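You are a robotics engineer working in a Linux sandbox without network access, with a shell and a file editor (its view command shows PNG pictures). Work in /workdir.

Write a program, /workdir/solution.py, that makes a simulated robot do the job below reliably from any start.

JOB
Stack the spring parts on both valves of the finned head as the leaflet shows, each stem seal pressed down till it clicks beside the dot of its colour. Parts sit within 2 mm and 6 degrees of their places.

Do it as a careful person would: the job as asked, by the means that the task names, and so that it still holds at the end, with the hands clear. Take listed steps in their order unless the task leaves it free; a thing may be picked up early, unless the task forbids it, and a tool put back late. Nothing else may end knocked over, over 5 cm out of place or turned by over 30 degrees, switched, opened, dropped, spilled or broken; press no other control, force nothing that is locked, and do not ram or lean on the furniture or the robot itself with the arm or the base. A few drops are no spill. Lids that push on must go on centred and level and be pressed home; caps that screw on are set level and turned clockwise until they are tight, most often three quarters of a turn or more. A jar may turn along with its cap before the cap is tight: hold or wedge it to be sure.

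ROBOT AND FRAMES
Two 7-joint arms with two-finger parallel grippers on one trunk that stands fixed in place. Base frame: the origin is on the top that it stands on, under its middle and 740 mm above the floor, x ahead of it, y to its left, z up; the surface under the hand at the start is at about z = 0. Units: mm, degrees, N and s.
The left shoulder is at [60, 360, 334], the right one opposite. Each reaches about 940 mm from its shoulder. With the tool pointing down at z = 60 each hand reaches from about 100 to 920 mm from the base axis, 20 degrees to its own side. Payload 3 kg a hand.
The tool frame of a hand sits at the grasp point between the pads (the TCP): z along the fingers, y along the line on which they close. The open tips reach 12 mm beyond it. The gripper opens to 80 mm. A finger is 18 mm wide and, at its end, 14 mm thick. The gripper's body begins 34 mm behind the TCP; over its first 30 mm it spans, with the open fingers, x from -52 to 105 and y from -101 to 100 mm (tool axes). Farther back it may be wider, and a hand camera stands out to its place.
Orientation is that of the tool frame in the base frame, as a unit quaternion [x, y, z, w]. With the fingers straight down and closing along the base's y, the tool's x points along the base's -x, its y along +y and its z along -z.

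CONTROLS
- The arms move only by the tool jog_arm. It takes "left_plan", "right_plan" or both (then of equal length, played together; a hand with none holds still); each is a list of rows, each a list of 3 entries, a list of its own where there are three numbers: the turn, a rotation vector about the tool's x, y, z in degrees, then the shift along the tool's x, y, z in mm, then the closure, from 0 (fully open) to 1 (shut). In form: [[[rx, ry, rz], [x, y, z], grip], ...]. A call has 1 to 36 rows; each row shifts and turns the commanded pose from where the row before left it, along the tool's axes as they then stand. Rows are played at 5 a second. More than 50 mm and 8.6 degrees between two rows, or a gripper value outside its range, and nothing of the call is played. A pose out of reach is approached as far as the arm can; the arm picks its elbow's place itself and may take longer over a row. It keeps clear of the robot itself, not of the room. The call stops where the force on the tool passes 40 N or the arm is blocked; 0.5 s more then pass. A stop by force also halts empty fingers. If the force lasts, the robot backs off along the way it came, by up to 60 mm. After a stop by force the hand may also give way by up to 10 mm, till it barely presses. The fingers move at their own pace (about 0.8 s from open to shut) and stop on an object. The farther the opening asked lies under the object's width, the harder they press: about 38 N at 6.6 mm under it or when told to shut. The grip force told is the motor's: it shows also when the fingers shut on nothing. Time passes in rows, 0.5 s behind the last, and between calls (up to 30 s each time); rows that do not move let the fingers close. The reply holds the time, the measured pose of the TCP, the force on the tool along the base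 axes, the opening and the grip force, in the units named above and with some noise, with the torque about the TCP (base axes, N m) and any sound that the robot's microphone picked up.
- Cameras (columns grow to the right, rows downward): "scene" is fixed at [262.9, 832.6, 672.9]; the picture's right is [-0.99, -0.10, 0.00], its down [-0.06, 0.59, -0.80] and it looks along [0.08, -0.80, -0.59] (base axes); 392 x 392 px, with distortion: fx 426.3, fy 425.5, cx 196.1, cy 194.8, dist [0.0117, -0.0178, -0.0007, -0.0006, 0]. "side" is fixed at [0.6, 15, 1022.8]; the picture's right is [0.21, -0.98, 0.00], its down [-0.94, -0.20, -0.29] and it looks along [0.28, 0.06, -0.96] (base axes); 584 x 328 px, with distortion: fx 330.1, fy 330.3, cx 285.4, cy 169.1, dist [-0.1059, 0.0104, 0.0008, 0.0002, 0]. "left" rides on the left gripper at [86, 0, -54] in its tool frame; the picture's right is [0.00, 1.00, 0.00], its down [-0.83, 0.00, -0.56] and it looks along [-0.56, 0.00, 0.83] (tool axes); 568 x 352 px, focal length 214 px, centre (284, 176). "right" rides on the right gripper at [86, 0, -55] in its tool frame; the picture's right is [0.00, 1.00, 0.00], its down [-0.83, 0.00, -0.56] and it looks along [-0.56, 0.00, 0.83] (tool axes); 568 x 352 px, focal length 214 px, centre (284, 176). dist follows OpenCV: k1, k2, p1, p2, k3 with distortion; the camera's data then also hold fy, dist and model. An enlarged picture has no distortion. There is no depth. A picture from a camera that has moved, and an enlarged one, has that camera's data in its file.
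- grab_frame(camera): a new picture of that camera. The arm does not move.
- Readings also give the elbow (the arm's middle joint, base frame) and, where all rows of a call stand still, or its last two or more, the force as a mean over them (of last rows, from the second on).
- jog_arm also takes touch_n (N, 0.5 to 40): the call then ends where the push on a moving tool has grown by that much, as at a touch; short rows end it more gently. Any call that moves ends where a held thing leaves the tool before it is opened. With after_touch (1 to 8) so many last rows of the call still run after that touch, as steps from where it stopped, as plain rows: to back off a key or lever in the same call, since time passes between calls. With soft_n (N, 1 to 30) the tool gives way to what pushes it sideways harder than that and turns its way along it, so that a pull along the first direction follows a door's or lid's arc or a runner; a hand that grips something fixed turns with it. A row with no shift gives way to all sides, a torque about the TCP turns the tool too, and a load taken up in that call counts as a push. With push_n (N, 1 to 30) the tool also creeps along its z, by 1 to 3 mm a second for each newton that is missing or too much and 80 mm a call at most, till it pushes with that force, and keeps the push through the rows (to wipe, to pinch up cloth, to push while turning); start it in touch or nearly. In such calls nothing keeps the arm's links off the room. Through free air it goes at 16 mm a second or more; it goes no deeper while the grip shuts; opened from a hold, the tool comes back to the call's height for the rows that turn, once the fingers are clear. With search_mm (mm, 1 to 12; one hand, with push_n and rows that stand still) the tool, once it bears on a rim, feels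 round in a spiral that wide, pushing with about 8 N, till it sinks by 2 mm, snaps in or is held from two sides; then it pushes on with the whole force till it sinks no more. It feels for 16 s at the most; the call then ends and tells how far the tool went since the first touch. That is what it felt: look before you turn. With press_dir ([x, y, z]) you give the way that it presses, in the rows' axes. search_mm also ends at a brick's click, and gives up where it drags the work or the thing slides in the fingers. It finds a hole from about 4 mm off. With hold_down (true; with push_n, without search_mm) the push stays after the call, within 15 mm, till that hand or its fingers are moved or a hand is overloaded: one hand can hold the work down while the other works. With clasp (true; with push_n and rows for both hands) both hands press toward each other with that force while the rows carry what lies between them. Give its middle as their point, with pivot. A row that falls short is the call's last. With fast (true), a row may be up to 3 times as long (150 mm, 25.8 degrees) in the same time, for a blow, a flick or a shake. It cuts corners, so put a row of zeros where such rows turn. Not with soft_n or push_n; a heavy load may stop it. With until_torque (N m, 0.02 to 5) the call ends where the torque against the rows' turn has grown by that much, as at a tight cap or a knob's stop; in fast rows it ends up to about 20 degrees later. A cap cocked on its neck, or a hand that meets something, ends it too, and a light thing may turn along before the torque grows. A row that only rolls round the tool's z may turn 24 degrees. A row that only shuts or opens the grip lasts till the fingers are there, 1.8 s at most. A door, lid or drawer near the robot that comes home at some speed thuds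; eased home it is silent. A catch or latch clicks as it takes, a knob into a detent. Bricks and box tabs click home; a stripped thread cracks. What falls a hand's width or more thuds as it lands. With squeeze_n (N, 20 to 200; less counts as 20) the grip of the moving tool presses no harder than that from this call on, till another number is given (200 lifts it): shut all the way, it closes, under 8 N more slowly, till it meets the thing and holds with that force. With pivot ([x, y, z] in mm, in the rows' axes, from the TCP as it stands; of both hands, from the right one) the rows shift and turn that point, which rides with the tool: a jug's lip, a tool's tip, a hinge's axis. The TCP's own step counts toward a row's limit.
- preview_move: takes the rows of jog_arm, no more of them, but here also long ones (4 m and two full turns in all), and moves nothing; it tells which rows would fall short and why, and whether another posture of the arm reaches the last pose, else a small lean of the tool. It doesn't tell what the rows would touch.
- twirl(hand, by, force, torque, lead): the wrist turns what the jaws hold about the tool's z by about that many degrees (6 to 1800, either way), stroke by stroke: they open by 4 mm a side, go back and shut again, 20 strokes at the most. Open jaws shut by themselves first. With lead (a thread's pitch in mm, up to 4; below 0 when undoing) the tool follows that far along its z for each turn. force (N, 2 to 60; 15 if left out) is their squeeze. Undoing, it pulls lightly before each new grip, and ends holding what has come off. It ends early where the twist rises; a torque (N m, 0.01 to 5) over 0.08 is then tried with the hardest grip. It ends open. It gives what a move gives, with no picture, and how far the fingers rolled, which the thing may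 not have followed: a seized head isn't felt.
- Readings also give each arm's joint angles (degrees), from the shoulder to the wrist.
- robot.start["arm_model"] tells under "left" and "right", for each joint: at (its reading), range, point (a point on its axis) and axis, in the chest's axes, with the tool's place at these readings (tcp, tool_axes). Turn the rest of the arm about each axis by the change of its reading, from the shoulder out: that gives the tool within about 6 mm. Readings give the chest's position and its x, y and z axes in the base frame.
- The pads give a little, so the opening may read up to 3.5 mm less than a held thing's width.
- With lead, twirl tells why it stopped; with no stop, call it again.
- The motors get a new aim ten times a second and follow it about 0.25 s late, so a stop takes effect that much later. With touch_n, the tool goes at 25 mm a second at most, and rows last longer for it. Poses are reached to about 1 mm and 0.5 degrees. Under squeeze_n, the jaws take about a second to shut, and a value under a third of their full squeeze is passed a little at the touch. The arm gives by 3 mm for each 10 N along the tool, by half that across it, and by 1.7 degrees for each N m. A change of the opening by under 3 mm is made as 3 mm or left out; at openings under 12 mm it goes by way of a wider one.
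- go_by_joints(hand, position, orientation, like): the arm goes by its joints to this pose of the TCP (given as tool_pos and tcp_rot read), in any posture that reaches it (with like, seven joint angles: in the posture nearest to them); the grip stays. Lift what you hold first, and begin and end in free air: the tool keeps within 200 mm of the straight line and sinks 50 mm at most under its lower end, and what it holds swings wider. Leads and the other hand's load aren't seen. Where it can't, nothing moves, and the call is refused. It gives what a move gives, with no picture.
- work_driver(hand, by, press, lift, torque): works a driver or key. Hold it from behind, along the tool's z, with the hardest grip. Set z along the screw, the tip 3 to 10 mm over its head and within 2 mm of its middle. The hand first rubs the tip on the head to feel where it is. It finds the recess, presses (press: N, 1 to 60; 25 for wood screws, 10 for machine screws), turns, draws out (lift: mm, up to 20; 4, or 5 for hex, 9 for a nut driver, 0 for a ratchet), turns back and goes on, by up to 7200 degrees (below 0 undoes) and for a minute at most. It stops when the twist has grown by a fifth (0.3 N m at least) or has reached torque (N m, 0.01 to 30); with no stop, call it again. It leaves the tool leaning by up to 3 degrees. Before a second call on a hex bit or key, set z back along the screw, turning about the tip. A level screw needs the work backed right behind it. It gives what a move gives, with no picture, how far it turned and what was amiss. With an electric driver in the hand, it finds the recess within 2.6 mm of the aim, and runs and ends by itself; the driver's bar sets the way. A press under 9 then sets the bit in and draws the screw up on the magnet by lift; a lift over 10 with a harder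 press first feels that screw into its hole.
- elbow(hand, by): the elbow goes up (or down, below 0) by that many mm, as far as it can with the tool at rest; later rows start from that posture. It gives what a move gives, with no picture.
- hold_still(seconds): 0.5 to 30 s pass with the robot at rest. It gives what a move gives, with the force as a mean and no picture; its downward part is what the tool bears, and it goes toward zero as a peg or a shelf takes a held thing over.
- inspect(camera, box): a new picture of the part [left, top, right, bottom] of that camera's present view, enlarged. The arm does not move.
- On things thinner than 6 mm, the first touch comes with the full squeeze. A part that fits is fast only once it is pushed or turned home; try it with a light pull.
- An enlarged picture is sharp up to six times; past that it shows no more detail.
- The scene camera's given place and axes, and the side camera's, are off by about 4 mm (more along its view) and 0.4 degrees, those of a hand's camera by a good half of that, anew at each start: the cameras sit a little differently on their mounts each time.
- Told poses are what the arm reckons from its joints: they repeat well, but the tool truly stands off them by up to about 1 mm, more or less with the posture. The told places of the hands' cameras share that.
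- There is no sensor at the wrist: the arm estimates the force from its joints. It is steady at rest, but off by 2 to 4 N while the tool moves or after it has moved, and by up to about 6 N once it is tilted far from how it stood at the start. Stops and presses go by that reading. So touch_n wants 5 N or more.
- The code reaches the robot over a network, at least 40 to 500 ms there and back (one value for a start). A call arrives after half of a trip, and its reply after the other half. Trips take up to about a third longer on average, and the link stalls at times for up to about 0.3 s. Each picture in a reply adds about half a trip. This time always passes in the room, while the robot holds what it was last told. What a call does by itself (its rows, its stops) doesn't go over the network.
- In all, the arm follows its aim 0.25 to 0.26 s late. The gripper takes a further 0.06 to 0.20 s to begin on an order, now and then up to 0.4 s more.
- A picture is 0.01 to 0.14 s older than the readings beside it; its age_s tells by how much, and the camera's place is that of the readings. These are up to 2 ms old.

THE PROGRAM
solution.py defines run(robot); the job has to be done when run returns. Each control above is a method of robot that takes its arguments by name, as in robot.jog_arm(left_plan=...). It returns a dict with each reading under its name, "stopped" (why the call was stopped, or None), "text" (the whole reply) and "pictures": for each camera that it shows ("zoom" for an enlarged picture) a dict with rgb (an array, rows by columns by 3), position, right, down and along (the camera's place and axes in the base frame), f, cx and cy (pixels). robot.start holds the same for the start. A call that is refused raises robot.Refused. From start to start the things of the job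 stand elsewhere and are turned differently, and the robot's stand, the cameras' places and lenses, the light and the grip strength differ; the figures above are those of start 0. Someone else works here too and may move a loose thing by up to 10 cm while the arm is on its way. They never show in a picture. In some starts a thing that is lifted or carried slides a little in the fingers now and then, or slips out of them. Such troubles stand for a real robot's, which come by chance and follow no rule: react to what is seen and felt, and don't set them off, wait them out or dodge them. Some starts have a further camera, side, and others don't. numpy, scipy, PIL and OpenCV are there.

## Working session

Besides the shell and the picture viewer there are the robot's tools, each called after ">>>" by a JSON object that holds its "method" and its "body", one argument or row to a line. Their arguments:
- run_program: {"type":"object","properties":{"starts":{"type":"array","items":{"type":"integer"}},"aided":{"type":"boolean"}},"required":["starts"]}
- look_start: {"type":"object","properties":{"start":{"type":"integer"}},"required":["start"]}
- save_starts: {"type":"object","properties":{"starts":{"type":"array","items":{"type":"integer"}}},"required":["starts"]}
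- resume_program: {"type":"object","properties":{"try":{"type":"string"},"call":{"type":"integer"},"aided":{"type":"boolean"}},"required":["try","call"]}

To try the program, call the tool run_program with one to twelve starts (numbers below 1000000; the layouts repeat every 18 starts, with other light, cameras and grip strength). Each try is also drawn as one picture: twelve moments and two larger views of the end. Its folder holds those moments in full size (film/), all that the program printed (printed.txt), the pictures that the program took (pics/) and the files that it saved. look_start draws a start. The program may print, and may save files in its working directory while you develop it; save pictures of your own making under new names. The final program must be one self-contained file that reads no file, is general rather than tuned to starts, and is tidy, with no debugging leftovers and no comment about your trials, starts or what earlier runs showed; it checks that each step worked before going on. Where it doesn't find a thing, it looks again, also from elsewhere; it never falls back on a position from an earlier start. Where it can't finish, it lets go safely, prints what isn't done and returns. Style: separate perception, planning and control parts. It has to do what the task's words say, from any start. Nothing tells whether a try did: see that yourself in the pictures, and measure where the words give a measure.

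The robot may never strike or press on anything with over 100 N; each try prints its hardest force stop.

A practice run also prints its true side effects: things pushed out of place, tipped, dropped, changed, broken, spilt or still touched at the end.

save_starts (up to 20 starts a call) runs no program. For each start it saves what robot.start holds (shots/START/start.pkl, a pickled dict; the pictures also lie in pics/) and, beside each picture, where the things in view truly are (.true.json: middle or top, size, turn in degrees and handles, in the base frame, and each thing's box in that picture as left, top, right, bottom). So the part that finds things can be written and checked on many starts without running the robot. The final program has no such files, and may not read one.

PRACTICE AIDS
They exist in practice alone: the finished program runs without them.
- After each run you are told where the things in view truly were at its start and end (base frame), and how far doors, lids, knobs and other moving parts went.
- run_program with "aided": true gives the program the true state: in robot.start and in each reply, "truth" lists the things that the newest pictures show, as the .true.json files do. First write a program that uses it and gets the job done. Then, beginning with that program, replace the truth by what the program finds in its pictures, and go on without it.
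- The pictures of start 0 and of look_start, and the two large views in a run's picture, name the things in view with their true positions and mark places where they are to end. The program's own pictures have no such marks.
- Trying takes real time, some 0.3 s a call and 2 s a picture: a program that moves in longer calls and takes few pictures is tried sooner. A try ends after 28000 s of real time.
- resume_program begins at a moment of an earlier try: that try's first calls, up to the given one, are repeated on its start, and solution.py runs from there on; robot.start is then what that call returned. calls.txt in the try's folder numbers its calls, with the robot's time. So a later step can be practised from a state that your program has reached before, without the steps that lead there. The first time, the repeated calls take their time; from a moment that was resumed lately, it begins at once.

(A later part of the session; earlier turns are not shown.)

View /workdir/v/d.png

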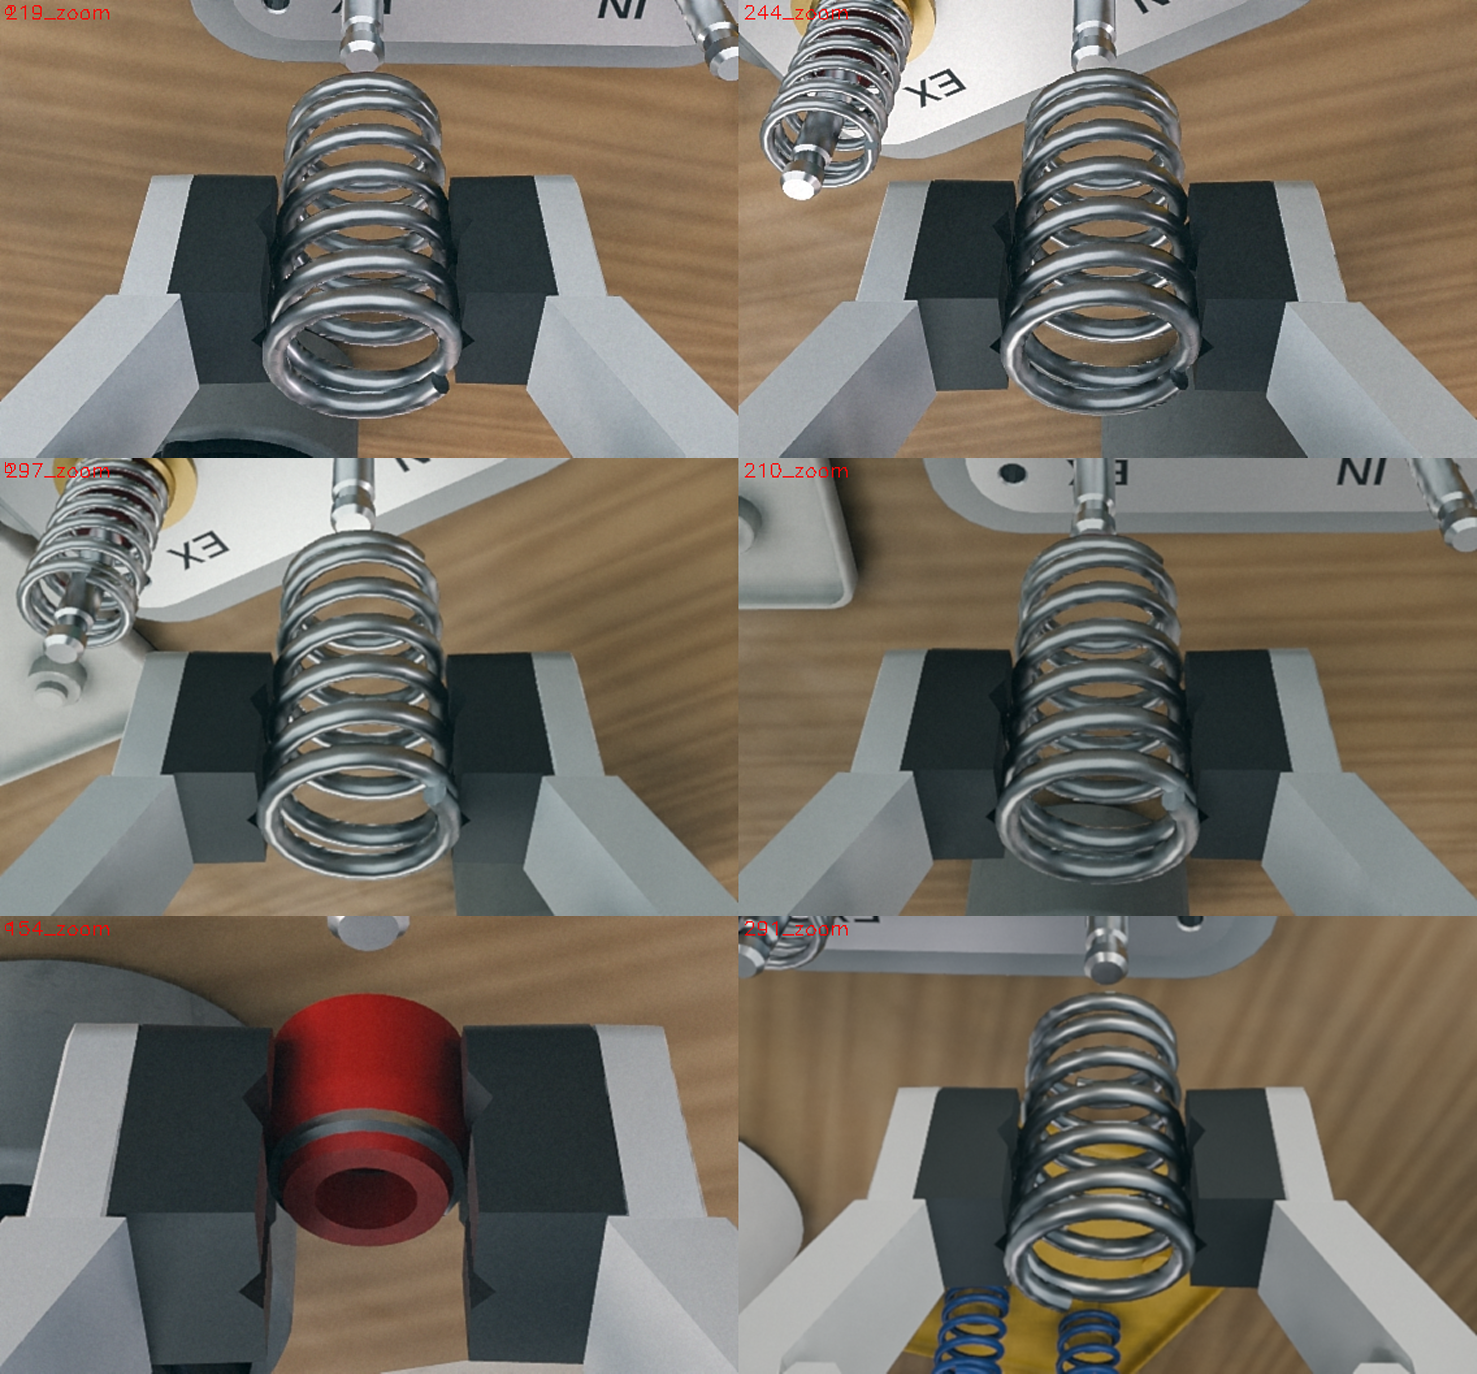

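```bash
cd /workdir && ls && cat mk.sh && wc -l src/*.py && cat src/a_geometry.py src/b_models.py
```

```text
_all.py
cal14.npz
cal8_left.npy
cal8_right.npy
calls.py
dev.py
geo.py
lib0.py
mk.sh
mont.py
pic.py
pics
rl.py
runs
shots
solution.py
src
start0
t_a.py
t_ba.py
t_ba2.py
t_c.py
t_d.py
t_h.py
t_head.py
t_list.py
t_m.py
t_m2.py
t_m3.py
t_m4.py
t_m5.py
t_mont.py
t_n.py
t_o.py
t_p.py
t_v.py
v
#!/bin/sh
cd /workdir
if [ "$1" = final ]; then cat src/[a-y]_*.py > solution.py; else cat src/[a-z]_*.py > solution.py; fi
python -c "import solution" && wc -l solution.py
   92 src/a_geometry.py
  197 src/b_models.py
  323 src/c_fit.py
  208 src/d_plan.py
  124 src/e_arm.py
  264 src/f_job.py
   73 src/z_dev.py
 1281 total
"""Stack the spring parts on both valves of the finned head.

The leaflet's order is: seats, stem seals (each pressed till it clicks, beside the dot of its
colour), inner springs, outer springs, retainers.

The file has five parts: geometry, the models of the things, perception (pictures to poses),
planning (poses to clear ways) and control (the arms, and the job itself).
Units are mm, degrees, N and s. Poses are in the base frame unless a name says otherwise.
"""
from dataclasses import dataclass
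from functools import cached_property
from itertools import product

import cv2
import numpy as np
from scipy.optimize import least_squares
from scipy.spatial.transform import Rotation


# ======================================================================================
# Geometry
# ======================================================================================

X, Y, Z = np.eye(3)


def vec(*values):
    return np.array(values, float)


def unit(v):
    return v / np.maximum(np.linalg.norm(v, axis=-1, keepdims=True), 1e-9)


def norm(v):
    return float(np.linalg.norm(v))


def turn(rotvec):
    """The rotation matrix of a rotation vector in degrees."""
    return Rotation.from_rotvec(np.radians(rotvec)).as_matrix()


def rotvec(matrix):
    return np.degrees(Rotation.from_matrix(matrix).as_rotvec())


def swing(a, b):
    """The smallest rotation that takes the unit vector a to b."""
    axis = np.cross(a, b)
    return turn(unit(axis) * np.degrees(np.arctan2(norm(axis), a @ b)))


def bearing(v):
    return float(np.degrees(np.arctan2(v[1], v[0])))


def wrapped(angle):
    return (angle + 180.0) % 360.0 - 180.0


class Pose:
    """A rigid frame. pose @ other chains two frames; pose @ points carries points out of it."""

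    def __init__(self, p=(0, 0, 0), R=None):
        self.p = np.array(p, float)
        self.R = np.eye(3) if R is None else np.array(R, float)

    def __matmul__(self, other):
        if isinstance(other, Pose):
            return Pose(self.R @ other.p + self.p, self.R @ other.R)
        return np.asarray(other, float) @ self.R.T + self.p

    def inv(self):
        return Pose(-self.R.T @ self.p, self.R.T)

    def shifted(self, by):
        return Pose(self.p + by, self.R)

    def turned(self, by):
        """Turned about its own origin by a rotation vector in the outer frame."""
        return Pose(self.p, turn(by) @ self.R)

    @property
    def axis(self):
        return self.R[:, 2]

    @property
    def lean(self):
        """The angle between its z and the vertical."""
        return float(np.degrees(np.arccos(np.clip(self.R[2, 2], -1, 1))))


# ======================================================================================
# Models. Each shape tells which points are inside it and which edges it shows to an eye,
# both in its own frame.
# ======================================================================================

def circle(radius, centre, count):
    """Points on a level circle, and the tangents there."""
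    a = np.arange(count) * 2 * np.pi / count
    c, s, zero = np.cos(a), np.sin(a), np.zeros(count)
    return centre + radius * np.stack([c, s, zero], 1), np.stack([-s, c, zero], 1)


def joined(curves):
    return tuple(np.concatenate(parts) for parts in zip(*curves))


class Shape:
    """It lies within a cylinder of its radius and height about its frame's origin."""

    @property
    def extent(self):
        return float(np.hypot(self.radius, self.height / 2))


class Turned(Shape):
    """A solid of revolution, from its section: corners (radius, z), z from its underside."""

    GRAIN = 0.05
    spins = (0,)

    def __init__(self, section):
        section = np.array(section, float)
        self.radius, self.height = section[:, 0].max(), np.ptp(section[:, 1])
        self.section = section - (0, self.height / 2)
        size = np.ceil(vec(self.height, self.radius) / self.GRAIN).astype(int) + 2
        filled = cv2.fillPoly(np.zeros(size, np.uint8), [np.rint(section / self.GRAIN).astype(np.int32)], 1)
        self.filled = cv2.erode(filled, np.ones((3, 3)), borderValue=0).astype(bool)

    def inside(self, q):
        row = np.rint((q[..., 2] + self.height / 2) / self.GRAIN).astype(int)
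        col = np.rint(np.hypot(q[..., 0], q[..., 1]) / self.GRAIN).astype(int)
        rows, cols = self.filled.shape
        return self.filled[np.clip(row, 0, rows - 1), np.clip(col, 0, cols - 1)]

    def edges(self, eye, up):
        curves = [circle(r, z * Z, int(16 + 3.5 * r)) for r, z in self.section]
        wall = self.section[self.section[:, 0] == self.radius, 1]
        distance = np.hypot(eye[0], eye[1])
        if np.ptp(wall) > 5 and distance > 2 * self.radius:
            for side in (-1, 1):
                a = np.arctan2(eye[1], eye[0]) + side * np.arccos(self.radius / distance)
                line = [(self.radius * np.cos(a), self.radius * np.sin(a), z)
                        for z in np.arange(wall.min() + 0.5, wall.max())]
                curves.append((np.array(line), np.tile(Z, (len(line), 1))))
        return joined(curves)

    def skin(self, eye):
        """Points amid its faces."""
        middles = (self.section + np.roll(self.section, 1, 0)) / 2
        lengths = np.linalg.norm(self.section - np.roll(self.section, 1, 0), axis=1)
        return np.concatenate([circle(r, z * Z, int(r * length / 2) + 1)[0]
                               for (r, z), length in zip(middles, lengths)])


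class Coil(Shape):
    """A right-handed spring. The wire's middle line climbs by rise; its end turns climb less."""

    spins = tuple(range(0, 360, 20))

    def __init__(self, radius, height, middle, wire, turns, rise, end_turns, end_rise, shiny=False):
        self.radius, self.height, self.middle, self.wire = radius, height, middle, wire
        self.turns, self.shiny = turns, shiny
        self.knots = (vec(0, end_turns, turns - end_turns, turns),
                      vec(0, end_rise, rise - end_rise, rise) - rise / 2)
        t = np.arange(0.02, turns, 1 / 37)
        self.line = self.at(t)
        self.tangents = unit(self.at(t + 0.01) - self.at(t - 0.01))

    def at(self, t):
        a = 2 * np.pi * t
        return np.stack([self.middle * np.cos(a), self.middle * np.sin(a), np.interp(t, *self.knots)], -1)

    def inside(self, q):
        phase = np.arctan2(q[..., 1], q[..., 0]) / (2 * np.pi) % 1
        t = np.rint(np.interp(q[..., 2], *self.knots[::-1]) - phase) + phase
        t += 1.0 * (t < 0) - 1.0 * (t > self.turns)
        across = np.hypot(q[..., 0], q[..., 1]) - self.middle
        return np.hypot(across, q[..., 2] - np.interp(t, *self.knots)) < 0.93 * self.wire

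    def edges(self, eye, up):
        out = unit(np.cross(self.tangents, eye - self.line))
        out, line, tangents = joined([(side * out, self.line, self.tangents) for side in (-1, 1)])
        keep = (out @ up > -0.2) | (not self.shiny)     # a shiny wire's underside mirrors the ground
        return (line + self.wire * out)[keep], tangents[keep]

    def skin(self, eye):
        return self.line + self.wire * unit(eye - self.line)


class Boxes(Shape):
    """Boxes along the frame's axes, each as its ranges in x, y and z."""

    def __init__(self, ranges):
        ranges = np.sort(np.array(ranges, float), axis=2)
        self.middles, self.halves = ranges.mean(2), np.ptp(ranges, axis=2) / 2
        signs = np.array([(x, y, z) for x in (-1, 1) for y in (-1, 1) for z in (-1, 1)])
        self.corners = (self.middles[:, None] + signs * self.halves[:, None]).reshape(-1, 3)
        self.radius, self.height = np.linalg.norm(self.corners, axis=1).max(), 0.0

    def inside(self, q):
        return np.all(np.abs(q[..., None, :] - self.middles) < self.halves, -1).any(-1)

    def distance(self, q):
        beyond = np.abs(q[..., None, :] - self.middles) - self.halves
        return (np.linalg.norm(np.maximum(beyond, 0), axis=-1) + np.minimum(beyond.max(-1), 0)).min(-1)


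TIP = 12.3                                      # how far the finger tips reach beyond the TCP
FULL_OPENING = 80.0
HAND_BODY = [((-32, 32), (-102, 102), (-100, -34)),
             ((-53, 0), (-45, 45), (-100, -42)),
             ((0, 107), (-40, 40), (-110, -45)),
             ((-60, 60), (-60, 60), (-280, -100))]


def finger_boxes(opening):
    half = opening / 2
    return [box for side in (-1, 1) for box in (
        ((-9.5, 9.5), side * vec(half - 0.4, half + 14.5), (-7, TIP)),
        ((-11, 11), side * vec(half + 7, half + 28), (-37, -7)))]


DECK_Z = 58.0                                   # the head's top face over the table
STEM_TOP = 49.0                                 # over the deck
VALVES = {"red": vec(29, 0, 0), "green": vec(-29, 0, 0)}
DOTS = {colour: valve + (0, -26, 0.15) for colour, valve in VALVES.items()}
LEAFLET_WIDTH, LEAFLET_TOP = 420.0, vec(135, 0, 265)    # its top, from the middle of its front foot
TRAY_FLOOR = 5.0


class Head(Shape):
    """The finned head: origin amid the deck, x from the green valve to the red one."""

    radius, height = 34.0, 100.0
    holes = [vec(x, y, -0.35) for x in (-48, 48) for y in (-27, 27)]

    def inside(self, q):
        r, z = np.hypot(np.abs(q[..., 0]) - VALVES["red"][0], q[..., 1]), q[..., 2]
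        return (z > 0) & (z < STEM_TOP + 1) & (r < np.where(z < 15, 7, 4.5))

    def edges(self, eye, up):
        return joined([circle(5.3, dot, 48) for dot in DOTS.values()]
                      + [circle(2.97, hole, 20) for hole in self.holes])


HEAD = Head()


@dataclass(frozen=True, eq=False)
class Kind:
    """A kind of part. Heights are those of its middle, unless they say otherwise."""
    name: str
    shape: object
    tint: object        # how well a colour (red over green, green over blue, lightness) suits it
    least_tint: float
    stock_z: float      # its height in its tray
    hold: float         # the TCP's height over its middle when it is gripped
    place: float        # its height over the deck when it is in place
    entry: float        # its height over the deck when it comes to the first close fit
    drop: float         # how far short of its place the fingers may let it go


def seal_kind(colour, tint):
    section = [(6.1, 0), (7.47, 0), (7.47, 8.5), (7, 9.9), (6.2, 11.2), (5.75, 12), (3.55, 12), (3.55, 7), (6.1, 7)]
    return Kind(f"{colour} stem seal", Turned(section), tint, 0.25, stock_z=11, hold=8, place=13, entry=48, drop=0)


SEAT = Kind("spring seat",
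            Turned([(6.2, 0), (15.45, 0), (15.45, 2.5), (11.08, 2.5), (11.08, 4), (10.08, 5), (6.2, 5)]),
            lambda u, v, light: np.minimum(v - u, 0.3) + np.minimum(light + 0.1, 0), 0.08,
            stock_z=15.5, hold=8, place=2.5, entry=16.5, drop=3)
SEALS = {"red": seal_kind("red", lambda u, v, light: u - np.abs(v)),
         "green": seal_kind("green", lambda u, v, light: -u + np.minimum(v, 0))}
INNER = Kind("inner spring", Coil(11, 35, 9.67, 1.0, 7.0, 32.15, 0.9, 1.47, shiny=True),
             lambda u, v, light: 0.5 - np.abs(u) - np.abs(v), 0.05,
             stock_z=22.5, hold=10, place=22.5, entry=36.5, drop=1.5)
OUTER = Kind("outer spring", Coil(15, 40, 13.09, 1.73, 5.6, 37.3, 1.08, 3.4),
             lambda u, v, light: np.minimum(-v, 0.1 - u), 0.2,
             stock_z=25, hold=12, place=22.5, entry=60, drop=1.5)
RETAINER = Kind("spring retainer",
                Turned([(3.9, 0), (8.5, 0), (8.5, 6), (14.43, 6), (14.43, 8.5), (14.05, 9), (5.13, 9)]),
                lambda u, v, light: -0.5 * light - np.abs(u + 0.1) - np.abs(v + 0.05), -0.15,
                stock_z=15.5, hold=10, place=41, entry=53.5, drop=5)

STEPS = [(kind or SEALS[colour], colour) for kind in (SEAT, None, INNER, OUTER, RETAINER) for colour in VALVES]
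```

```bash
cd /workdir && cat src/c_fit.py
```

```text
# ======================================================================================
# Perception
# ======================================================================================

def sample(image, uv, how=cv2.INTER_LINEAR):
    uv = np.atleast_2d(uv).astype(np.float32)
    grid = uv if uv.ndim == 3 else uv[:, None]
    values = cv2.remap(image, grid[..., 0], grid[..., 1], how, borderMode=cv2.BORDER_REPLICATE)
    return values if uv.ndim == 3 else values[:, 0]


def told_camera(picture):
    axes = np.array([picture["right"], picture["down"], picture["along"]], float).T
    left, _, right = np.linalg.svd(axes)
    return Pose(picture["position"], left @ right)


class View:
    """A hand camera's picture, with the pose of the camera."""

    def __init__(self, picture, correction, screens=()):
        self.rgb = np.asarray(picture["rgb"], np.float32)
        self.f = float(picture["f"])
        self.centre = vec(picture["cx"], picture["cy"]) - 0.5
        self.told = told_camera(picture)
        self.camera = self.told @ correction
        self.screens = list(screens)            # (shape, pose) of things that hide others

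    def project(self, points):
        q = (np.asarray(points, float) - self.camera.p) @ self.camera.R
        return self.centre + self.f * q[..., :2] / np.maximum(q[..., 2:], 1e-3)

    def rays(self, uv):
        xy = (np.asarray(uv, float) - self.centre) / self.f
        return np.concatenate([xy, np.ones_like(xy[..., :1])], -1) @ self.camera.R.T

    def on_level(self, uv, z):
        """Where the rays of these pixels meet the height z."""
        rays = self.rays(uv)
        return self.camera.p + rays * (z - self.camera.p[2]) / np.minimum(rays[..., 2:], -1e-3)

    def depth(self, points):
        return (points - self.camera.p) @ self.camera.axis

    def scale(self, point):
        """Pixels per mm at this point."""
        return self.f / max(self.depth(point), 1.0)

    def pull(self, points, directions):
        """How fast the points' pixels go along these picture directions as the points move."""
        slant = -np.sum(directions * (self.project(points) - self.centre), 1, keepdims=True)
        return np.hstack([self.f * directions, slant]) @ self.camera.R.T / self.depth(points)[:, None]

    def shows(self, uv, margin=3):
        size = self.rgb.shape[1::-1]
        return np.all((uv > margin) & (uv < np.subtract(size, margin + 1)), axis=-1)

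    @cached_property
    def smooth(self):
        return cv2.GaussianBlur(self.rgb, (0, 0), 0.7)

    @cached_property
    def edge_field(self):
        """Per pixel, the edge's normal as a doubled angle; its length nears 1 at clear edges."""
        gx, gy = (cv2.Sobel(self.smooth, cv2.CV_32F, *d, scale=1 / 8) for d in ((1, 0), (0, 1)))
        xx, yy, xy = (gx * gx).sum(2), (gy * gy).sum(2), (gx * gy).sum(2)
        size = np.sqrt(xx + yy) + 1e-3
        return np.dstack([xx - yy, 2 * xy]) / (size * (size + 8))[..., None]

    @cached_property
    def colours(self):
        """Per pixel, the logarithms of red over green, of green over blue and of the lightness."""
        r, g, b = np.log(self.rgb + 12).transpose(2, 0, 1)
        return np.dstack([r - g, g - b, g - np.log(140, dtype=np.float32)])


def hidden(points, eye, screens):
    """Which points lie behind one of the screens, a list of (shape, pose), for this eye."""
    covered = np.zeros(len(points), bool)
    for shape, pose in screens:
        into = pose.inv()
        start = into @ points
        ray = unit(into @ eye - start)
        nearest = -np.sum(start * ray, 1)
        half = np.sqrt(np.maximum(shape.extent ** 2 - np.sum(start ** 2, 1) + nearest ** 2, 0))
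        near, far = np.maximum(nearest - half, 0.3), nearest + half
        ask = np.flatnonzero((half > 0) & (far > near) & ~covered)
        steps = near[ask, None] + (far - near)[ask, None] * np.linspace(0, 1, 40) ** 1.3
        covered[ask] = shape.inside(start[ask, None] + steps[..., None] * ray[ask, None]).any(1)
    return covered


def visible_edges(shape, pose, view):
    """The model's edge points that the view should show, their pixels and their normals there."""
    points, tangents = shape.edges(pose.inv() @ view.camera.p, pose.R[2])
    points, tangents = pose @ points, tangents @ pose.R.T
    uv = view.project(points)
    keep = view.shows(uv) & ~hidden(points, view.camera.p, [(shape, pose)] + view.screens)
    along = unit(view.project(points + 0.1 * tangents) - uv)
    return points[keep], uv[keep], along[keep, ::-1] * (1, -1)


def snap(view, uv, normals, reach):
    """The signed distance to the best edge within reach along each normal, and its weight."""
    step, span = 0.25, 3
    s = np.arange(-reach - (span + 1) * step, reach + (span + 1.5) * step, step)
    profile = sample(view.smooth, uv[:, None] + s[None, :, None] * normals[:, None], cv2.INTER_CUBIC)
    slope = np.linalg.norm(profile[:, 2 * span:] - profile[:, :-2 * span], axis=2) / (2 * span * step)
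    before, here, after = slope[:, :-2], slope[:, 1:-1], slope[:, 2:]
    s = s[span + 1:-span - 1]
    peaks = np.where((here >= before) & (here > after), here, 0)
    k, best = np.arange(len(uv)), (np.sqrt(peaks) / (1 + (s / reach) ** 2)).argmax(1)
    a, b, c = before[k, best], here[k, best], after[k, best]
    offset = s[best] + step * np.clip(0.5 * (a - c) / np.minimum(a - 2 * b + c, -1e-6), -1, 1)
    return offset, peaks[k, best] ** 2 / (peaks[k, best] ** 2 + 6.0 ** 2)


def leeway(shift, turns, axes=np.eye(3)):
    """The covariance of a pose that may be off by these shifts and turns along the given axes."""
    both = np.kron(np.eye(2), axes)
    return both @ np.diag(np.square(np.concatenate([np.broadcast_to(shift, 3), np.broadcast_to(turns, 3)]))) @ both.T


def refine(shape, pose, views, guess, doubt):
    """Move the model till its edges lie on the pictures' edges; doubt is the guess's leeway."""
    stiffness = np.linalg.inv(doubt)
    for reach in (3.5, 3, 2.5, 2, 1.5, 1.5):
        rows, gaps, trust = [np.zeros((0, 6))], [[]], [[]]
        for view in views:
            points, uv, normals = visible_edges(shape, pose, view)
            if len(points):
                offset, weight = snap(view, uv, normals, reach)
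                pull = view.pull(points, normals)
                rows.append(np.hstack([pull, np.radians(np.cross(points - pose.p, pull))]))
                gaps.append(offset)
                trust.append(weight)
        rows, gaps, trust = np.concatenate(rows), np.concatenate(gaps), np.concatenate(trust)
        drift = np.concatenate([pose.p - guess.p, rotvec(pose.R @ guess.R.T)])
        step = np.zeros(6)
        for _ in range(5):
            weight = 0.3 * trust / (1 + ((gaps - rows @ step) / (0.5 * reach)) ** 2) ** 2
            step = np.linalg.solve(rows.T * weight @ rows + stiffness, rows.T * weight @ gaps - stiffness @ drift)
        pose = pose.shifted(step[:3]).turned(step[3:])
    return pose


def agreement(shape, pose, view):
    """From 0 to 1: how much of the model's visible edges the picture has, too."""
    _, uv, normals = visible_edges(shape, pose, view)
    if len(uv) < 25:
        return 0.0
    slack = max(1.0, 0.2 * view.scale(pose.p))
    offset, weight = snap(view, uv, normals, 1.5 * slack)
    field = sample(view.edge_field, uv + offset[:, None] * normals)
    aligned = np.sum(unit(field) * doubled(normals), 1)
    return float(np.mean(weight * np.clip(aligned, 0, 1) ** 2 * np.exp(-(offset / slack) ** 2 / 2)))


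def doubled(normals):
    return np.stack([normals[:, 0] ** 2 - normals[:, 1] ** 2, 2 * normals[:, 0] * normals[:, 1]], 1)


def slide(shape, guesses, view, reach, doubt):
    """Slide each guess over the picture by up to reach mm. Gives (score, pose, guess), best first."""
    scale = view.scale(guesses[0].p)
    shrink = min(1.0, 2.5 / scale)
    margin = int(reach * scale * shrink) + 1
    field = cv2.resize(view.edge_field, None, fx=shrink, fy=shrink, interpolation=cv2.INTER_AREA)
    field = np.pad(cv2.GaussianBlur(field, (0, 0), 0.7), [(margin, margin + 2)] * 2 + [(0, 0)])
    results = []
    for guess in guesses:
        _, uv, normals = visible_edges(shape, guess, view)
        if len(uv) < 25:
            continue
        cells = np.rint((uv + 0.5) * shrink - 0.5).astype(int)
        (left, top), (right, bottom) = cells.min(0), cells.max(0) + 1
        pattern = np.zeros((bottom - top, right - left, 2), np.float32)
        np.add.at(pattern, (cells[:, 1] - top, cells[:, 0] - left), doubled(normals) / len(uv))
        scores = cv2.matchTemplate(field[top:bottom + 2 * margin, left:right + 2 * margin], pattern, cv2.TM_CCORR)
        _, score, _, best = cv2.minMaxLoc(scores)
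        pull, spread = view.pull(np.tile(guess.p, (2, 1)), np.eye(2)), doubt[:3, :3]
        shift = spread @ pull.T @ np.linalg.solve(pull @ spread @ pull.T, (vec(*best) - margin) / shrink)
        results.append((score, guess.shifted(shift), guess))
    return sorted(results, key=lambda result: -result[0])


@dataclass
class Fit:
    pose: Pose
    score: float


def locate(shape, guesses, view, reach, doubt, tries=4):
    """The best fit of the model near any of the guesses."""
    best = Fit(guesses[0], 0.0)
    for _, pose, guess in slide(shape, guesses, view, reach, doubt)[:tries]:
        pose = refine(shape, pose, [view], guess, doubt)
        best = max(best, Fit(pose, agreement(shape, pose, view)), key=lambda fit: fit.score)
    return best


def spun(shape, pose):
    """The pose, turned about its own axis in all the ways in which the shape looks different."""
    return [pose.turned(pose.axis * spin) for spin in shape.spins]


def tint_of(kind, pose, view):
    """How well the colour on the model's visible faces suits the kind."""
    points = pose @ kind.shape.skin(pose.inv() @ view.camera.p)
    uv = view.project(points)
    keep = view.shows(uv) & ~hidden(points, view.camera.p, [(kind.shape, pose)] + view.screens)
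    return float(np.percentile(kind.tint(*sample(view.colours, uv[keep]).T), 60)) if keep.any() else -np.inf


def recognise(kind, guesses, view, reach, doubt):
    """The pose of a part of this kind near any of the guesses, or None if edges or colour don't suit."""
    fit = locate(kind.shape, guesses, view, reach, doubt)
    return fit.pose if fit.score > 0.45 and tint_of(kind, fit.pose, view) > kind.least_tint else None


class Map:
    """A picture's colours laid out on a level plane, in cells of CELL mm."""

    CELL = 2.0
    XS, YS = np.arange(60, 660, CELL), np.arange(-520, 520, CELL)

    def __init__(self, view, z):
        x, y = np.meshgrid(self.XS, self.YS, indexing="ij")
        self.view, self.points = view, np.dstack([x, y, np.full_like(x, z)])
        uv = view.project(self.points)
        self.seen = view.shows(uv)
        self.colours = sample(view.colours, uv).transpose(2, 0, 1)

    def spots(self, tint, radius, leaflet, count):
        """The places, in front of the leaflet, that suit the tint better than all around them does."""
        suit = np.maximum(tint(*self.colours), 0).astype(np.float32)
        blurred = cv2.GaussianBlur(suit, (0, 0), 0.45 * radius / self.CELL)
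        reach = int((1.6 * radius + 6) / self.CELL)
        ring = cv2.circle(np.zeros((2 * reach + 1,) * 2, np.uint8), (reach, reach), reach, 1)
        contrast = blurred - cv2.dilate(blurred, ring)
        peaks = (contrast == cv2.dilate(contrast, np.ones_like(ring))) & (contrast > 0.015) & self.seen
        peaks &= ~on_leaflet(self.view, self.points, leaflet)
        order = np.argsort(-contrast[peaks])[:count]
        return self.points[peaks][order], contrast[peaks][order]


def on_leaflet(view, points, leaflet):
    """Which points are in line with the leaflet, whose drawings look like the parts."""
    eye, rays = leaflet.inv() @ view.camera.p, (points - view.camera.p) @ leaflet.R
    normal = np.cross(LEAFLET_TOP, Y)
    hits = eye - rays * ((eye @ normal) / np.minimum(rays @ normal, -1e-6))[..., None]
    return (hits[..., 2] > -3) & (np.abs(hits[..., 1]) < LEAFLET_WIDTH / 2 + 8) & (rays @ normal < 0)


def on_head(view, points, head):
    """Which points are in line with the head."""
    levels = [head.inv() @ view.on_level(view.project(points), z) for z in (points[:, 2:], DECK_Z - 8)]
    return np.any([np.all(np.abs(q[:, :2]) < (68, 53), 1) for q in levels], 0)


def find_leaflet(view):
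    """The leaflet's front foot: a straight step, as long as it is wide, from the table's colour to white."""
    plan = Map(view, 0.0)
    warmth = plan.colours[0] + plan.colours[1]
    white = np.clip(1 - 2 * warmth / np.median(warmth[plan.seen]), -1, 1).astype(np.float32)
    white *= plan.seen & (plan.colours[2] > -0.5)
    x, y = np.meshgrid(*[np.arange(-260, 261, Map.CELL)] * 2, indexing="ij")
    best = Fit(None, 0.45)
    for angle in np.arange(-45, 46, 1.5):
        frame = turn(Z * angle)
        back, along = x * frame[0, 0] + y * frame[1, 0], np.abs(x * frame[0, 1] + y * frame[1, 1])
        behind, within = (back > 0) & (back < 8), along < LEAFLET_WIDTH / 2
        paper = behind & within
        table = (back < 0) & (back > -8) & within | behind & ~within & (along < LEAFLET_WIDTH / 2 + 45)
        pattern = (paper / paper.sum() - table / table.sum()).astype(np.float32) / 2
        _, score, _, (col, row) = cv2.minMaxLoc(cv2.filter2D(white, -1, pattern, borderType=cv2.BORDER_CONSTANT))
        if score > best.score:
            best = Fit(Pose(plan.points[row, col], frame), score)
    return best.pose


def head_guesses(view, leaflet):
    """Poses of the head from pairs of a red and a green spot that lie as far apart as its dots."""
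    plan = Map(view, DECK_Z)
    spots = [zip(*plan.spots(SEALS[colour].tint, 5.3, leaflet, 12)) for colour in ("red", "green")]
    pairs = []
    for (red, a), (green, b) in product(*spots):
        misfit = abs(norm(red - green) - norm(DOTS["red"] - DOTS["green"]))
        if misfit < 6:
            frame = turn(Z * bearing(red - green))
            middle = (red + green) / 2 - frame @ (DOTS["red"] + DOTS["green"]) / 2
            pairs.append((min(a, b) / (1 + (misfit / 4) ** 2), Pose(middle, frame)))
    return [pose for _, pose in sorted(pairs, key=lambda pair: -pair[0])]


def fit_head(view, guess, reach, height_doubt):
    guesses = [guess.turned(Z * angle) for angle in np.arange(-0.6 * reach, 0.6 * reach + 0.1, 1.5)]
    fit = locate(HEAD, guesses, view, reach, leeway((20, 20, height_doubt), (0.01, 0.01, 5)), tries=2)
    return fit.pose if fit.score > 0.45 else None


def calibrate(sightings):
    """Where a hand's camera truly sits, from sightings (view, head) of the head standing still.

    Gives the correction to the told camera pose, and how far in mm the sightings still disagree.
    """
    dots = np.array(list(DOTS.values()))
    seen = [(view, view.project(head @ dots), view.scale(head.p)) for view, head in sightings]

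    def misfits(x):
        correction, head = Pose(x[:3], turn(x[3:6])), Pose((x[6], x[7], DECK_Z), turn(Z * x[8]))
        gaps = []
        for view, uv, scale in seen:
            q = (view.told @ correction).inv() @ (head @ dots)
            gaps.append((view.centre + view.f * q[:, :2] / q[:, 2:] - uv).ravel() / scale)
        return np.concatenate(gaps)

    head = sightings[-1][1]
    start = vec(0, 0, 0, 0, 0, 0, head.p[0], head.p[1], bearing(head.R[:, 0]))
    x = least_squares(lambda x: np.concatenate([misfits(x) / 0.12, x[:3] / 2.5, x[3:6] / 0.25]), start).x
    return Pose(x[:3], turn(x[3:6])), float(np.sqrt(np.mean(misfits(x) ** 2)))
```

```bash
cd /workdir && cat src/d_plan.py src/e_arm.py
```

```text
# ======================================================================================
# Planning
# ======================================================================================

DOWN = np.diag([-1.0, 1.0, -1.0])               # fingers down, camera toward the robot
YAWS = np.arange(-30, 211, 15)                  # of the right hand; the left one's are mirrored
PALM = 34.0                                     # how far behind the TCP the hand's body begins


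def grid(xs, ys, zs):
    return np.array(list(product(xs, ys, zs)), float)


def spread(low, high, step):
    return np.linspace(low, high, int(np.ceil((high - low) / step)) + 1)


def hull(shape):
    """Points on the cylinder round a part."""
    return np.concatenate([circle(shape.radius, z * Z, 16)[0] for z in spread(-shape.height / 2, shape.height / 2, 8)])


MAST_POINTS = grid([80], spread(-60, 60, 15), spread(0, 500, 15))
HEAD_POINTS = np.concatenate([grid(spread(-75, 75, 10), spread(-60, 60, 10), [-40, -24, -8]),
                              grid(spread(-58, 58, 10), spread(-38, 38, 10), [0])]
                             + [circle(3.5, valve + z * Z, 6)[0] for valve in VALVES.values()
                                for z in spread(0, STEM_TOP, 8)])
LEAFLET_POINTS = np.array([t * LEAFLET_TOP + y * Y for t in spread(0, 1, 0.04)
                           for y in spread(-LEAFLET_WIDTH / 2 - 8, LEAFLET_WIDTH / 2 + 8, 12)])


@dataclass(eq=False)
class Part:
    kind: Kind
    pose: Pose

    def carried(self, frame):
        return Part(self.kind, frame @ self.pose)


class Scene:
    """What is known of the things on the table. Stacked parts are kept in the head's frame."""

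    def __init__(self):
        self.leaflet = self.head = None
        self.loose, self.stacked = [], []

    def parts(self, but=None):
        return [part for part in self.loose if part is not but] + [part.carried(self.head) for part in self.stacked]

    def screens(self, but=None):
        return [(part.kind.shape, part.pose) for part in self.parts(but)] + [(HEAD, self.head)] * bool(self.head)

    def obstacles(self, but=None):
        fixed = [pose @ points for pose, points in ((Pose(), MAST_POINTS), (self.head, HEAD_POINTS),
                                                    (self.leaflet, LEAFLET_POINTS)) if pose]
        return np.concatenate(fixed + [part.pose @ hull(part.kind.shape) for part in self.parts(but)])

    def on_valve(self, colour, height):
        return self.head @ (VALVES[colour] + height * Z)


def tool_pose(point, yaw, pitch=0.0):
    """With a positive pitch, the camera's side of the hand is the higher one."""
    return Pose(point, turn(Z * yaw) @ DOWN @ turn(Y * pitch))


def at_height(pose, z):
    return pose.shifted(Z * (z - pose.p[2]))


def tilt_of(tool):
    """The rotation vector that takes the fingers from straight down to where they point."""
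    return rotvec(swing(-Z, tool.axis))


def yaw_of(tool, side):
    """The tool's yaw, in the range that this side's wrist turns through."""
    closing = turn(-tilt_of(tool)) @ tool.R[:, 1]
    return wrapped(bearing(closing) - 90 - 90 * side) + 90 * side


def hand_shape(opening, held=None):
    boxes = HAND_BODY + finger_boxes(opening)
    if held:
        points = held.pose @ hull(held.kind.shape)
        boxes.append(tuple(zip(points.min(0), points.max(0))))
    return Boxes(boxes)


def hang(shape, tool):
    """How far the shape reaches down under the TCP."""
    return -float((shape.corners @ tool.R[2]).min())


def clearance(shape, tools, obstacles, enough=25.0):
    """The least gap between the obstacles and the shape at any of these poses."""
    low, high = shape.corners.min(0) - enough, shape.corners.max(0) + enough
    least = enough
    for tool in tools:
        points = tool.inv() @ obstacles
        least = shape.distance(points[np.all((points > low) & (points < high), 1)]).min(initial=least)
    return least


def path(start, stops, side, step, turn_step=8.0):
    """Poses in small steps through the stops, turning the way that the wrist allows."""
    poses = []
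    for a, b in zip([start] + stops, stops):
        yaws = vec(yaw_of(a, side), yaw_of(b, side))
        tilts = np.array([tilt_of(a), tilt_of(b)])
        angle = abs(yaws[1] - yaws[0]) + norm(tilts[1] - tilts[0])
        count = int(np.ceil(max(norm(b.p - a.p) / step, angle / turn_step) - 1e-6))
        for t in np.arange(1, count + 1) / max(count, 1):
            mix = vec(1 - t, t)
            poses.append(tool_pose(mix @ (a.p, b.p), mix @ yaws).turned(mix @ tilts))
    return poses


def ways(start, goal, side, shape, obstacles):
    """Clear ways from start to goal, the simplest first: up, across over all loose things, and down.

    Beside the other arm's shoulder there is no room to rise, so some ways first step aside.
    """
    margin = min(10.0, clearance(shape, [start, goal], obstacles) - 1.0)
    over = DECK_Z + STEM_TOP + 10 + max(hang(shape, start), hang(shape, goal))
    for lowest in (over, 240.0, 340.0):
        top = max(start.p[2], goal.p[2], lowest)
        asides = [(0, 80) if pose.p[2] < over - 15 else (0,) for pose in (start, goal)]
        for leave, arrive in product(*asides):
            a, b = start.shifted(X * leave), goal.shifted(X * arrive)
            height = top if lowest > over or leave + arrive == 0 else over
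            stops = [a, at_height(a, max(a.p[2], height)), at_height(b, max(b.p[2], height)), b, goal]
            if clearance(shape, path(start, stops, side, 15, 6), obstacles, 12) >= margin:
                yield stops


def jaw_opening(kind):
    return 2 * kind.shape.radius + 12


def place_costs(scene, side):
    """For each yaw, how far the camera is from the side of the head that has the dots."""
    best = bearing(scene.head.R[:, 1])
    return {side * yaw: abs(wrapped(side * yaw - best)) for yaw in YAWS}


def grasps(scene, part, side):
    """Tool poses that grip the part where it stands, the best first."""
    shape, obstacles = hand_shape(jaw_opening(part.kind)), scene.obstacles(but=part)
    costs = place_costs(scene, side)
    place_yaw = min(costs, key=costs.get)
    options = []
    for yaw, pitch in product(side * YAWS, (0, 8, -8, 16)):
        tool = tool_pose(part.pose.p + part.kind.hold * Z, yaw, pitch)
        tool = at_height(tool, max(tool.p[2], TRAY_FLOOR + 1.2 + hang(shape, tool)))
        gap = clearance(shape, [tool.shifted(Z * up) for up in (0, 15, 30, 45)], obstacles, 12)
        if gap > 3:
            options.append((abs(yaw - place_yaw) + 25 * abs(pitch) + 15 * (12 - gap), tool))
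    return [tool for _, tool in sorted(options, key=lambda option: option[0])]


def holding_at(held, point, yaw):
    """The tool pose, of about this yaw, that has the held part upright with its middle at the point."""
    level = tool_pose(point, yaw).R
    axis = level @ held.pose.axis
    R = swing(axis * np.sign(axis[2]), Z) @ level
    return Pose(point - R @ held.pose.p, R)


def hover_height(kind):
    return STEM_TOP + 12 + kind.shape.height / 2


def release_height(held):
    """How deep over the deck the hand can take the part: the palm has to stay over the stem."""
    return max(held.kind.place, STEM_TOP + 2 - PALM - held.pose.p[2])


def place_yaws(scene, held, colour, side):
    """Yaws at which the hand can take the held part down the valve, the best first."""
    shape = hand_shape(2 * held.kind.shape.radius + 6)
    obstacles = scene.obstacles()
    beside = np.linalg.norm((obstacles - scene.on_valve(colour, 0))[:, :2], axis=1) > 17
    heights = spread(release_height(held), hover_height(held.kind), 15)
    options = []
    for yaw, cost in place_costs(scene, side).items():
        tools = [holding_at(held, scene.on_valve(colour, height), yaw) for height in heights]
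        raised = obstacles[beside & (obstacles[:, 2] > DECK_Z + 1)]
        gap = clearance(shape, tools, raised, 8)
        if gap > 1.5:
            options.append((cost + 12 * (8 - gap), yaw))
    return [yaw for _, yaw in sorted(options)]


def survey_poses():
    """Where the hand looks over the table from: first all of it, then its parts from nearer."""
    return [tool_pose((290, 0, 360), 0, 14)] + [tool_pose((x, y, 320), 0, 14) for x, y in
                                                ((300, 170), (300, -170), (380, 0), (250, 0))]


def calibration_poses(scene, side):
    """Groups of poses over the head. One of each group shows it from another side or height."""
    def group(height, yaws):
        return [tool_pose(scene.head.p + (x, 0, height), side * yaw) for yaw in yaws for x in (0, 35, -35)]
    first, middle, last = (0, 20, 40, 60), (100, 80, 120), (175, 155, 195, 135)
    return [group(260, first), group(260, last), group(105, last), group(105, middle), group(105, first)]

# ======================================================================================
# Control
# ======================================================================================

class Mishap(Exception):
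    """Something didn't go as planned; a new look may mend it."""


class Arm:
    """One arm with its gripper and its camera."""

    GIVE = 0.3                                  # mm for each N along the tool

    def __init__(self, robot, name):
        self.robot, self.name = robot, name
        self.side = 1 if name == "right" else -1
        self.read(robot.start)
        self.aim = self.pose                    # the pose that it was last told
        self.opening = FULL_OPENING             # the opening that it was last told
        self.mount = self.pose.inv() @ told_camera(robot.start["pictures"][name])
        self.correction = None                  # of the camera's told pose, once it is calibrated
        self.held = None                        # the part in the fingers, in the tool's frame

    def read(self, reply):
        self.pose = Pose(reply[f"{self.name}_tool_pos"], Rotation.from_quat(reply[f"{self.name}_tcp_rot"]).as_matrix())
        self.width = reply[f"{self.name}_grip_width"]

    @property
    def shape(self):
        return hand_shape(self.width, self.held)

    def plan(self, poses):
        steps = [a.inv() @ b for a, b in zip([self.aim] + poses, poses)]
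        closure = 1 - self.opening / FULL_OPENING
        return {f"{self.name}_plan": [[rotvec(step.R).tolist(), step.p.tolist(), closure] for step in steps]}

    def play(self, poses, **options):
        """Play the poses, up to a stop. Gives the last reply."""
        poses = poses or [self.aim]
        for first in range(0, len(poses), 36):
            chunk = poses[first:first + 36]
            reply = self.robot.jog_arm(**self.plan(chunk), **options)
            self.read(reply)
            self.aim = self.pose if reply["stopped"] else chunk[-1]
            if reply["stopped"]:
                break
        if self.held and not self.grips(self.held.kind):
            lost, self.held = self.held, None
            raise Mishap(f"the {lost.kind.name} slipped out of the fingers")
        return reply

    def grips(self, kind):
        return -4.5 < self.width - 2 * kind.shape.radius < 1.5

    def move(self, *stops, **options):
        """Go through the stops. Tells whether it got there."""
        reply = self.play(path(self.aim, list(stops), self.side, 25 if self.held else 45), **options)
        off = norm(self.pose.p - stops[-1].p)
        if off > 3 and not reply["stopped"]:
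            self.settle()
        return off < 8 and not reply["stopped"]

    def go(self, *stops, **options):
        if not self.move(*stops, **options):
            raise Mishap(f"the {self.name} hand was stopped on its way")

    def reaches(self, stops):
        poses = path(self.aim, stops, self.side, 150, 45) or [self.aim]
        return "every row is in reach" in self.robot.preview_move(**self.plan(poses))["text"]

    def way_to(self, goal, obstacles, then=(), opening=None):
        """A clear way to the goal that the arm can follow, and go on from through further stops."""
        shape = hand_shape(opening, self.held) if opening else self.shape
        return next((way for way in ways(self.aim, goal, self.side, shape, obstacles)
                     if self.reaches(way + list(then))), None)

    def follow(self, way):
        """Follow a way; where it goes down among the things, by feel."""
        high = [stop.p[2] > DECK_Z + STEM_TOP + 10 for stop in way]
        last = max(np.flatnonzero(high), default=-1)
        if last >= 0:
            self.go(*way[:last + 1])
        if way[last + 1:]:
            self.go(*way[last + 1:], touch_n=9)

    def settle(self):
        """Let the arm come to rest. Further moves count from where it truly is."""
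        self.read(self.robot.hold_still(seconds=0.6))
        self.aim = self.pose

    def push(self, force, seconds, **options):
        """Push straight down with that force."""
        reply = self.play([self.aim] * int(5 * seconds), push_n=force, press_dir=(-self.aim.R[2]).tolist(), **options)
        self.aim = self.pose.shifted(-Z * self.GIVE * max(reply[f"{self.name}_contact_force"][2], 0))
        return reply

    def set_jaws(self, opening):
        self.opening = min(opening, FULL_OPENING)
        self.play([self.aim] * 2)

    def let_go(self):
        self.held = None
        self.set_jaws(self.width + 8)

    def view(self, picture, screens):
        hand = [(Boxes(finger_boxes(self.width)), self.pose)]
        return View(picture, self.correction or Pose(), hand + screens)

    def look(self):
        return self.view(self.robot.grab_frame(camera=self.name)["pictures"][self.name], [])

    def zoom(self, point, radius, screens):
        """An enlarged view of what lies within the radius of the point, or None if it is out of sight."""
        whole = self.robot.start["pictures"][self.name]
        size = vec(*np.shape(whole["rgb"])[1::-1])
        q = (self.pose @ self.mount).inv() @ point
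        middle = vec(whole["cx"], whole["cy"]) + whole["f"] * q[:2] / max(q[2], 1.0)
        if np.any(middle < 0) or np.any(middle > size):
            return None
        half = size / 2 * np.clip(2 * radius * whole["f"] * norm(q) / q[2] ** 2 / size[1], 1 / 6, 1)
        middle = np.clip(middle, half, size - half)
        reply = self.robot.inspect(camera=self.name, box=[*(middle - half), *(middle + half)])
        return self.view(reply["pictures"]["zoom"], screens)
```

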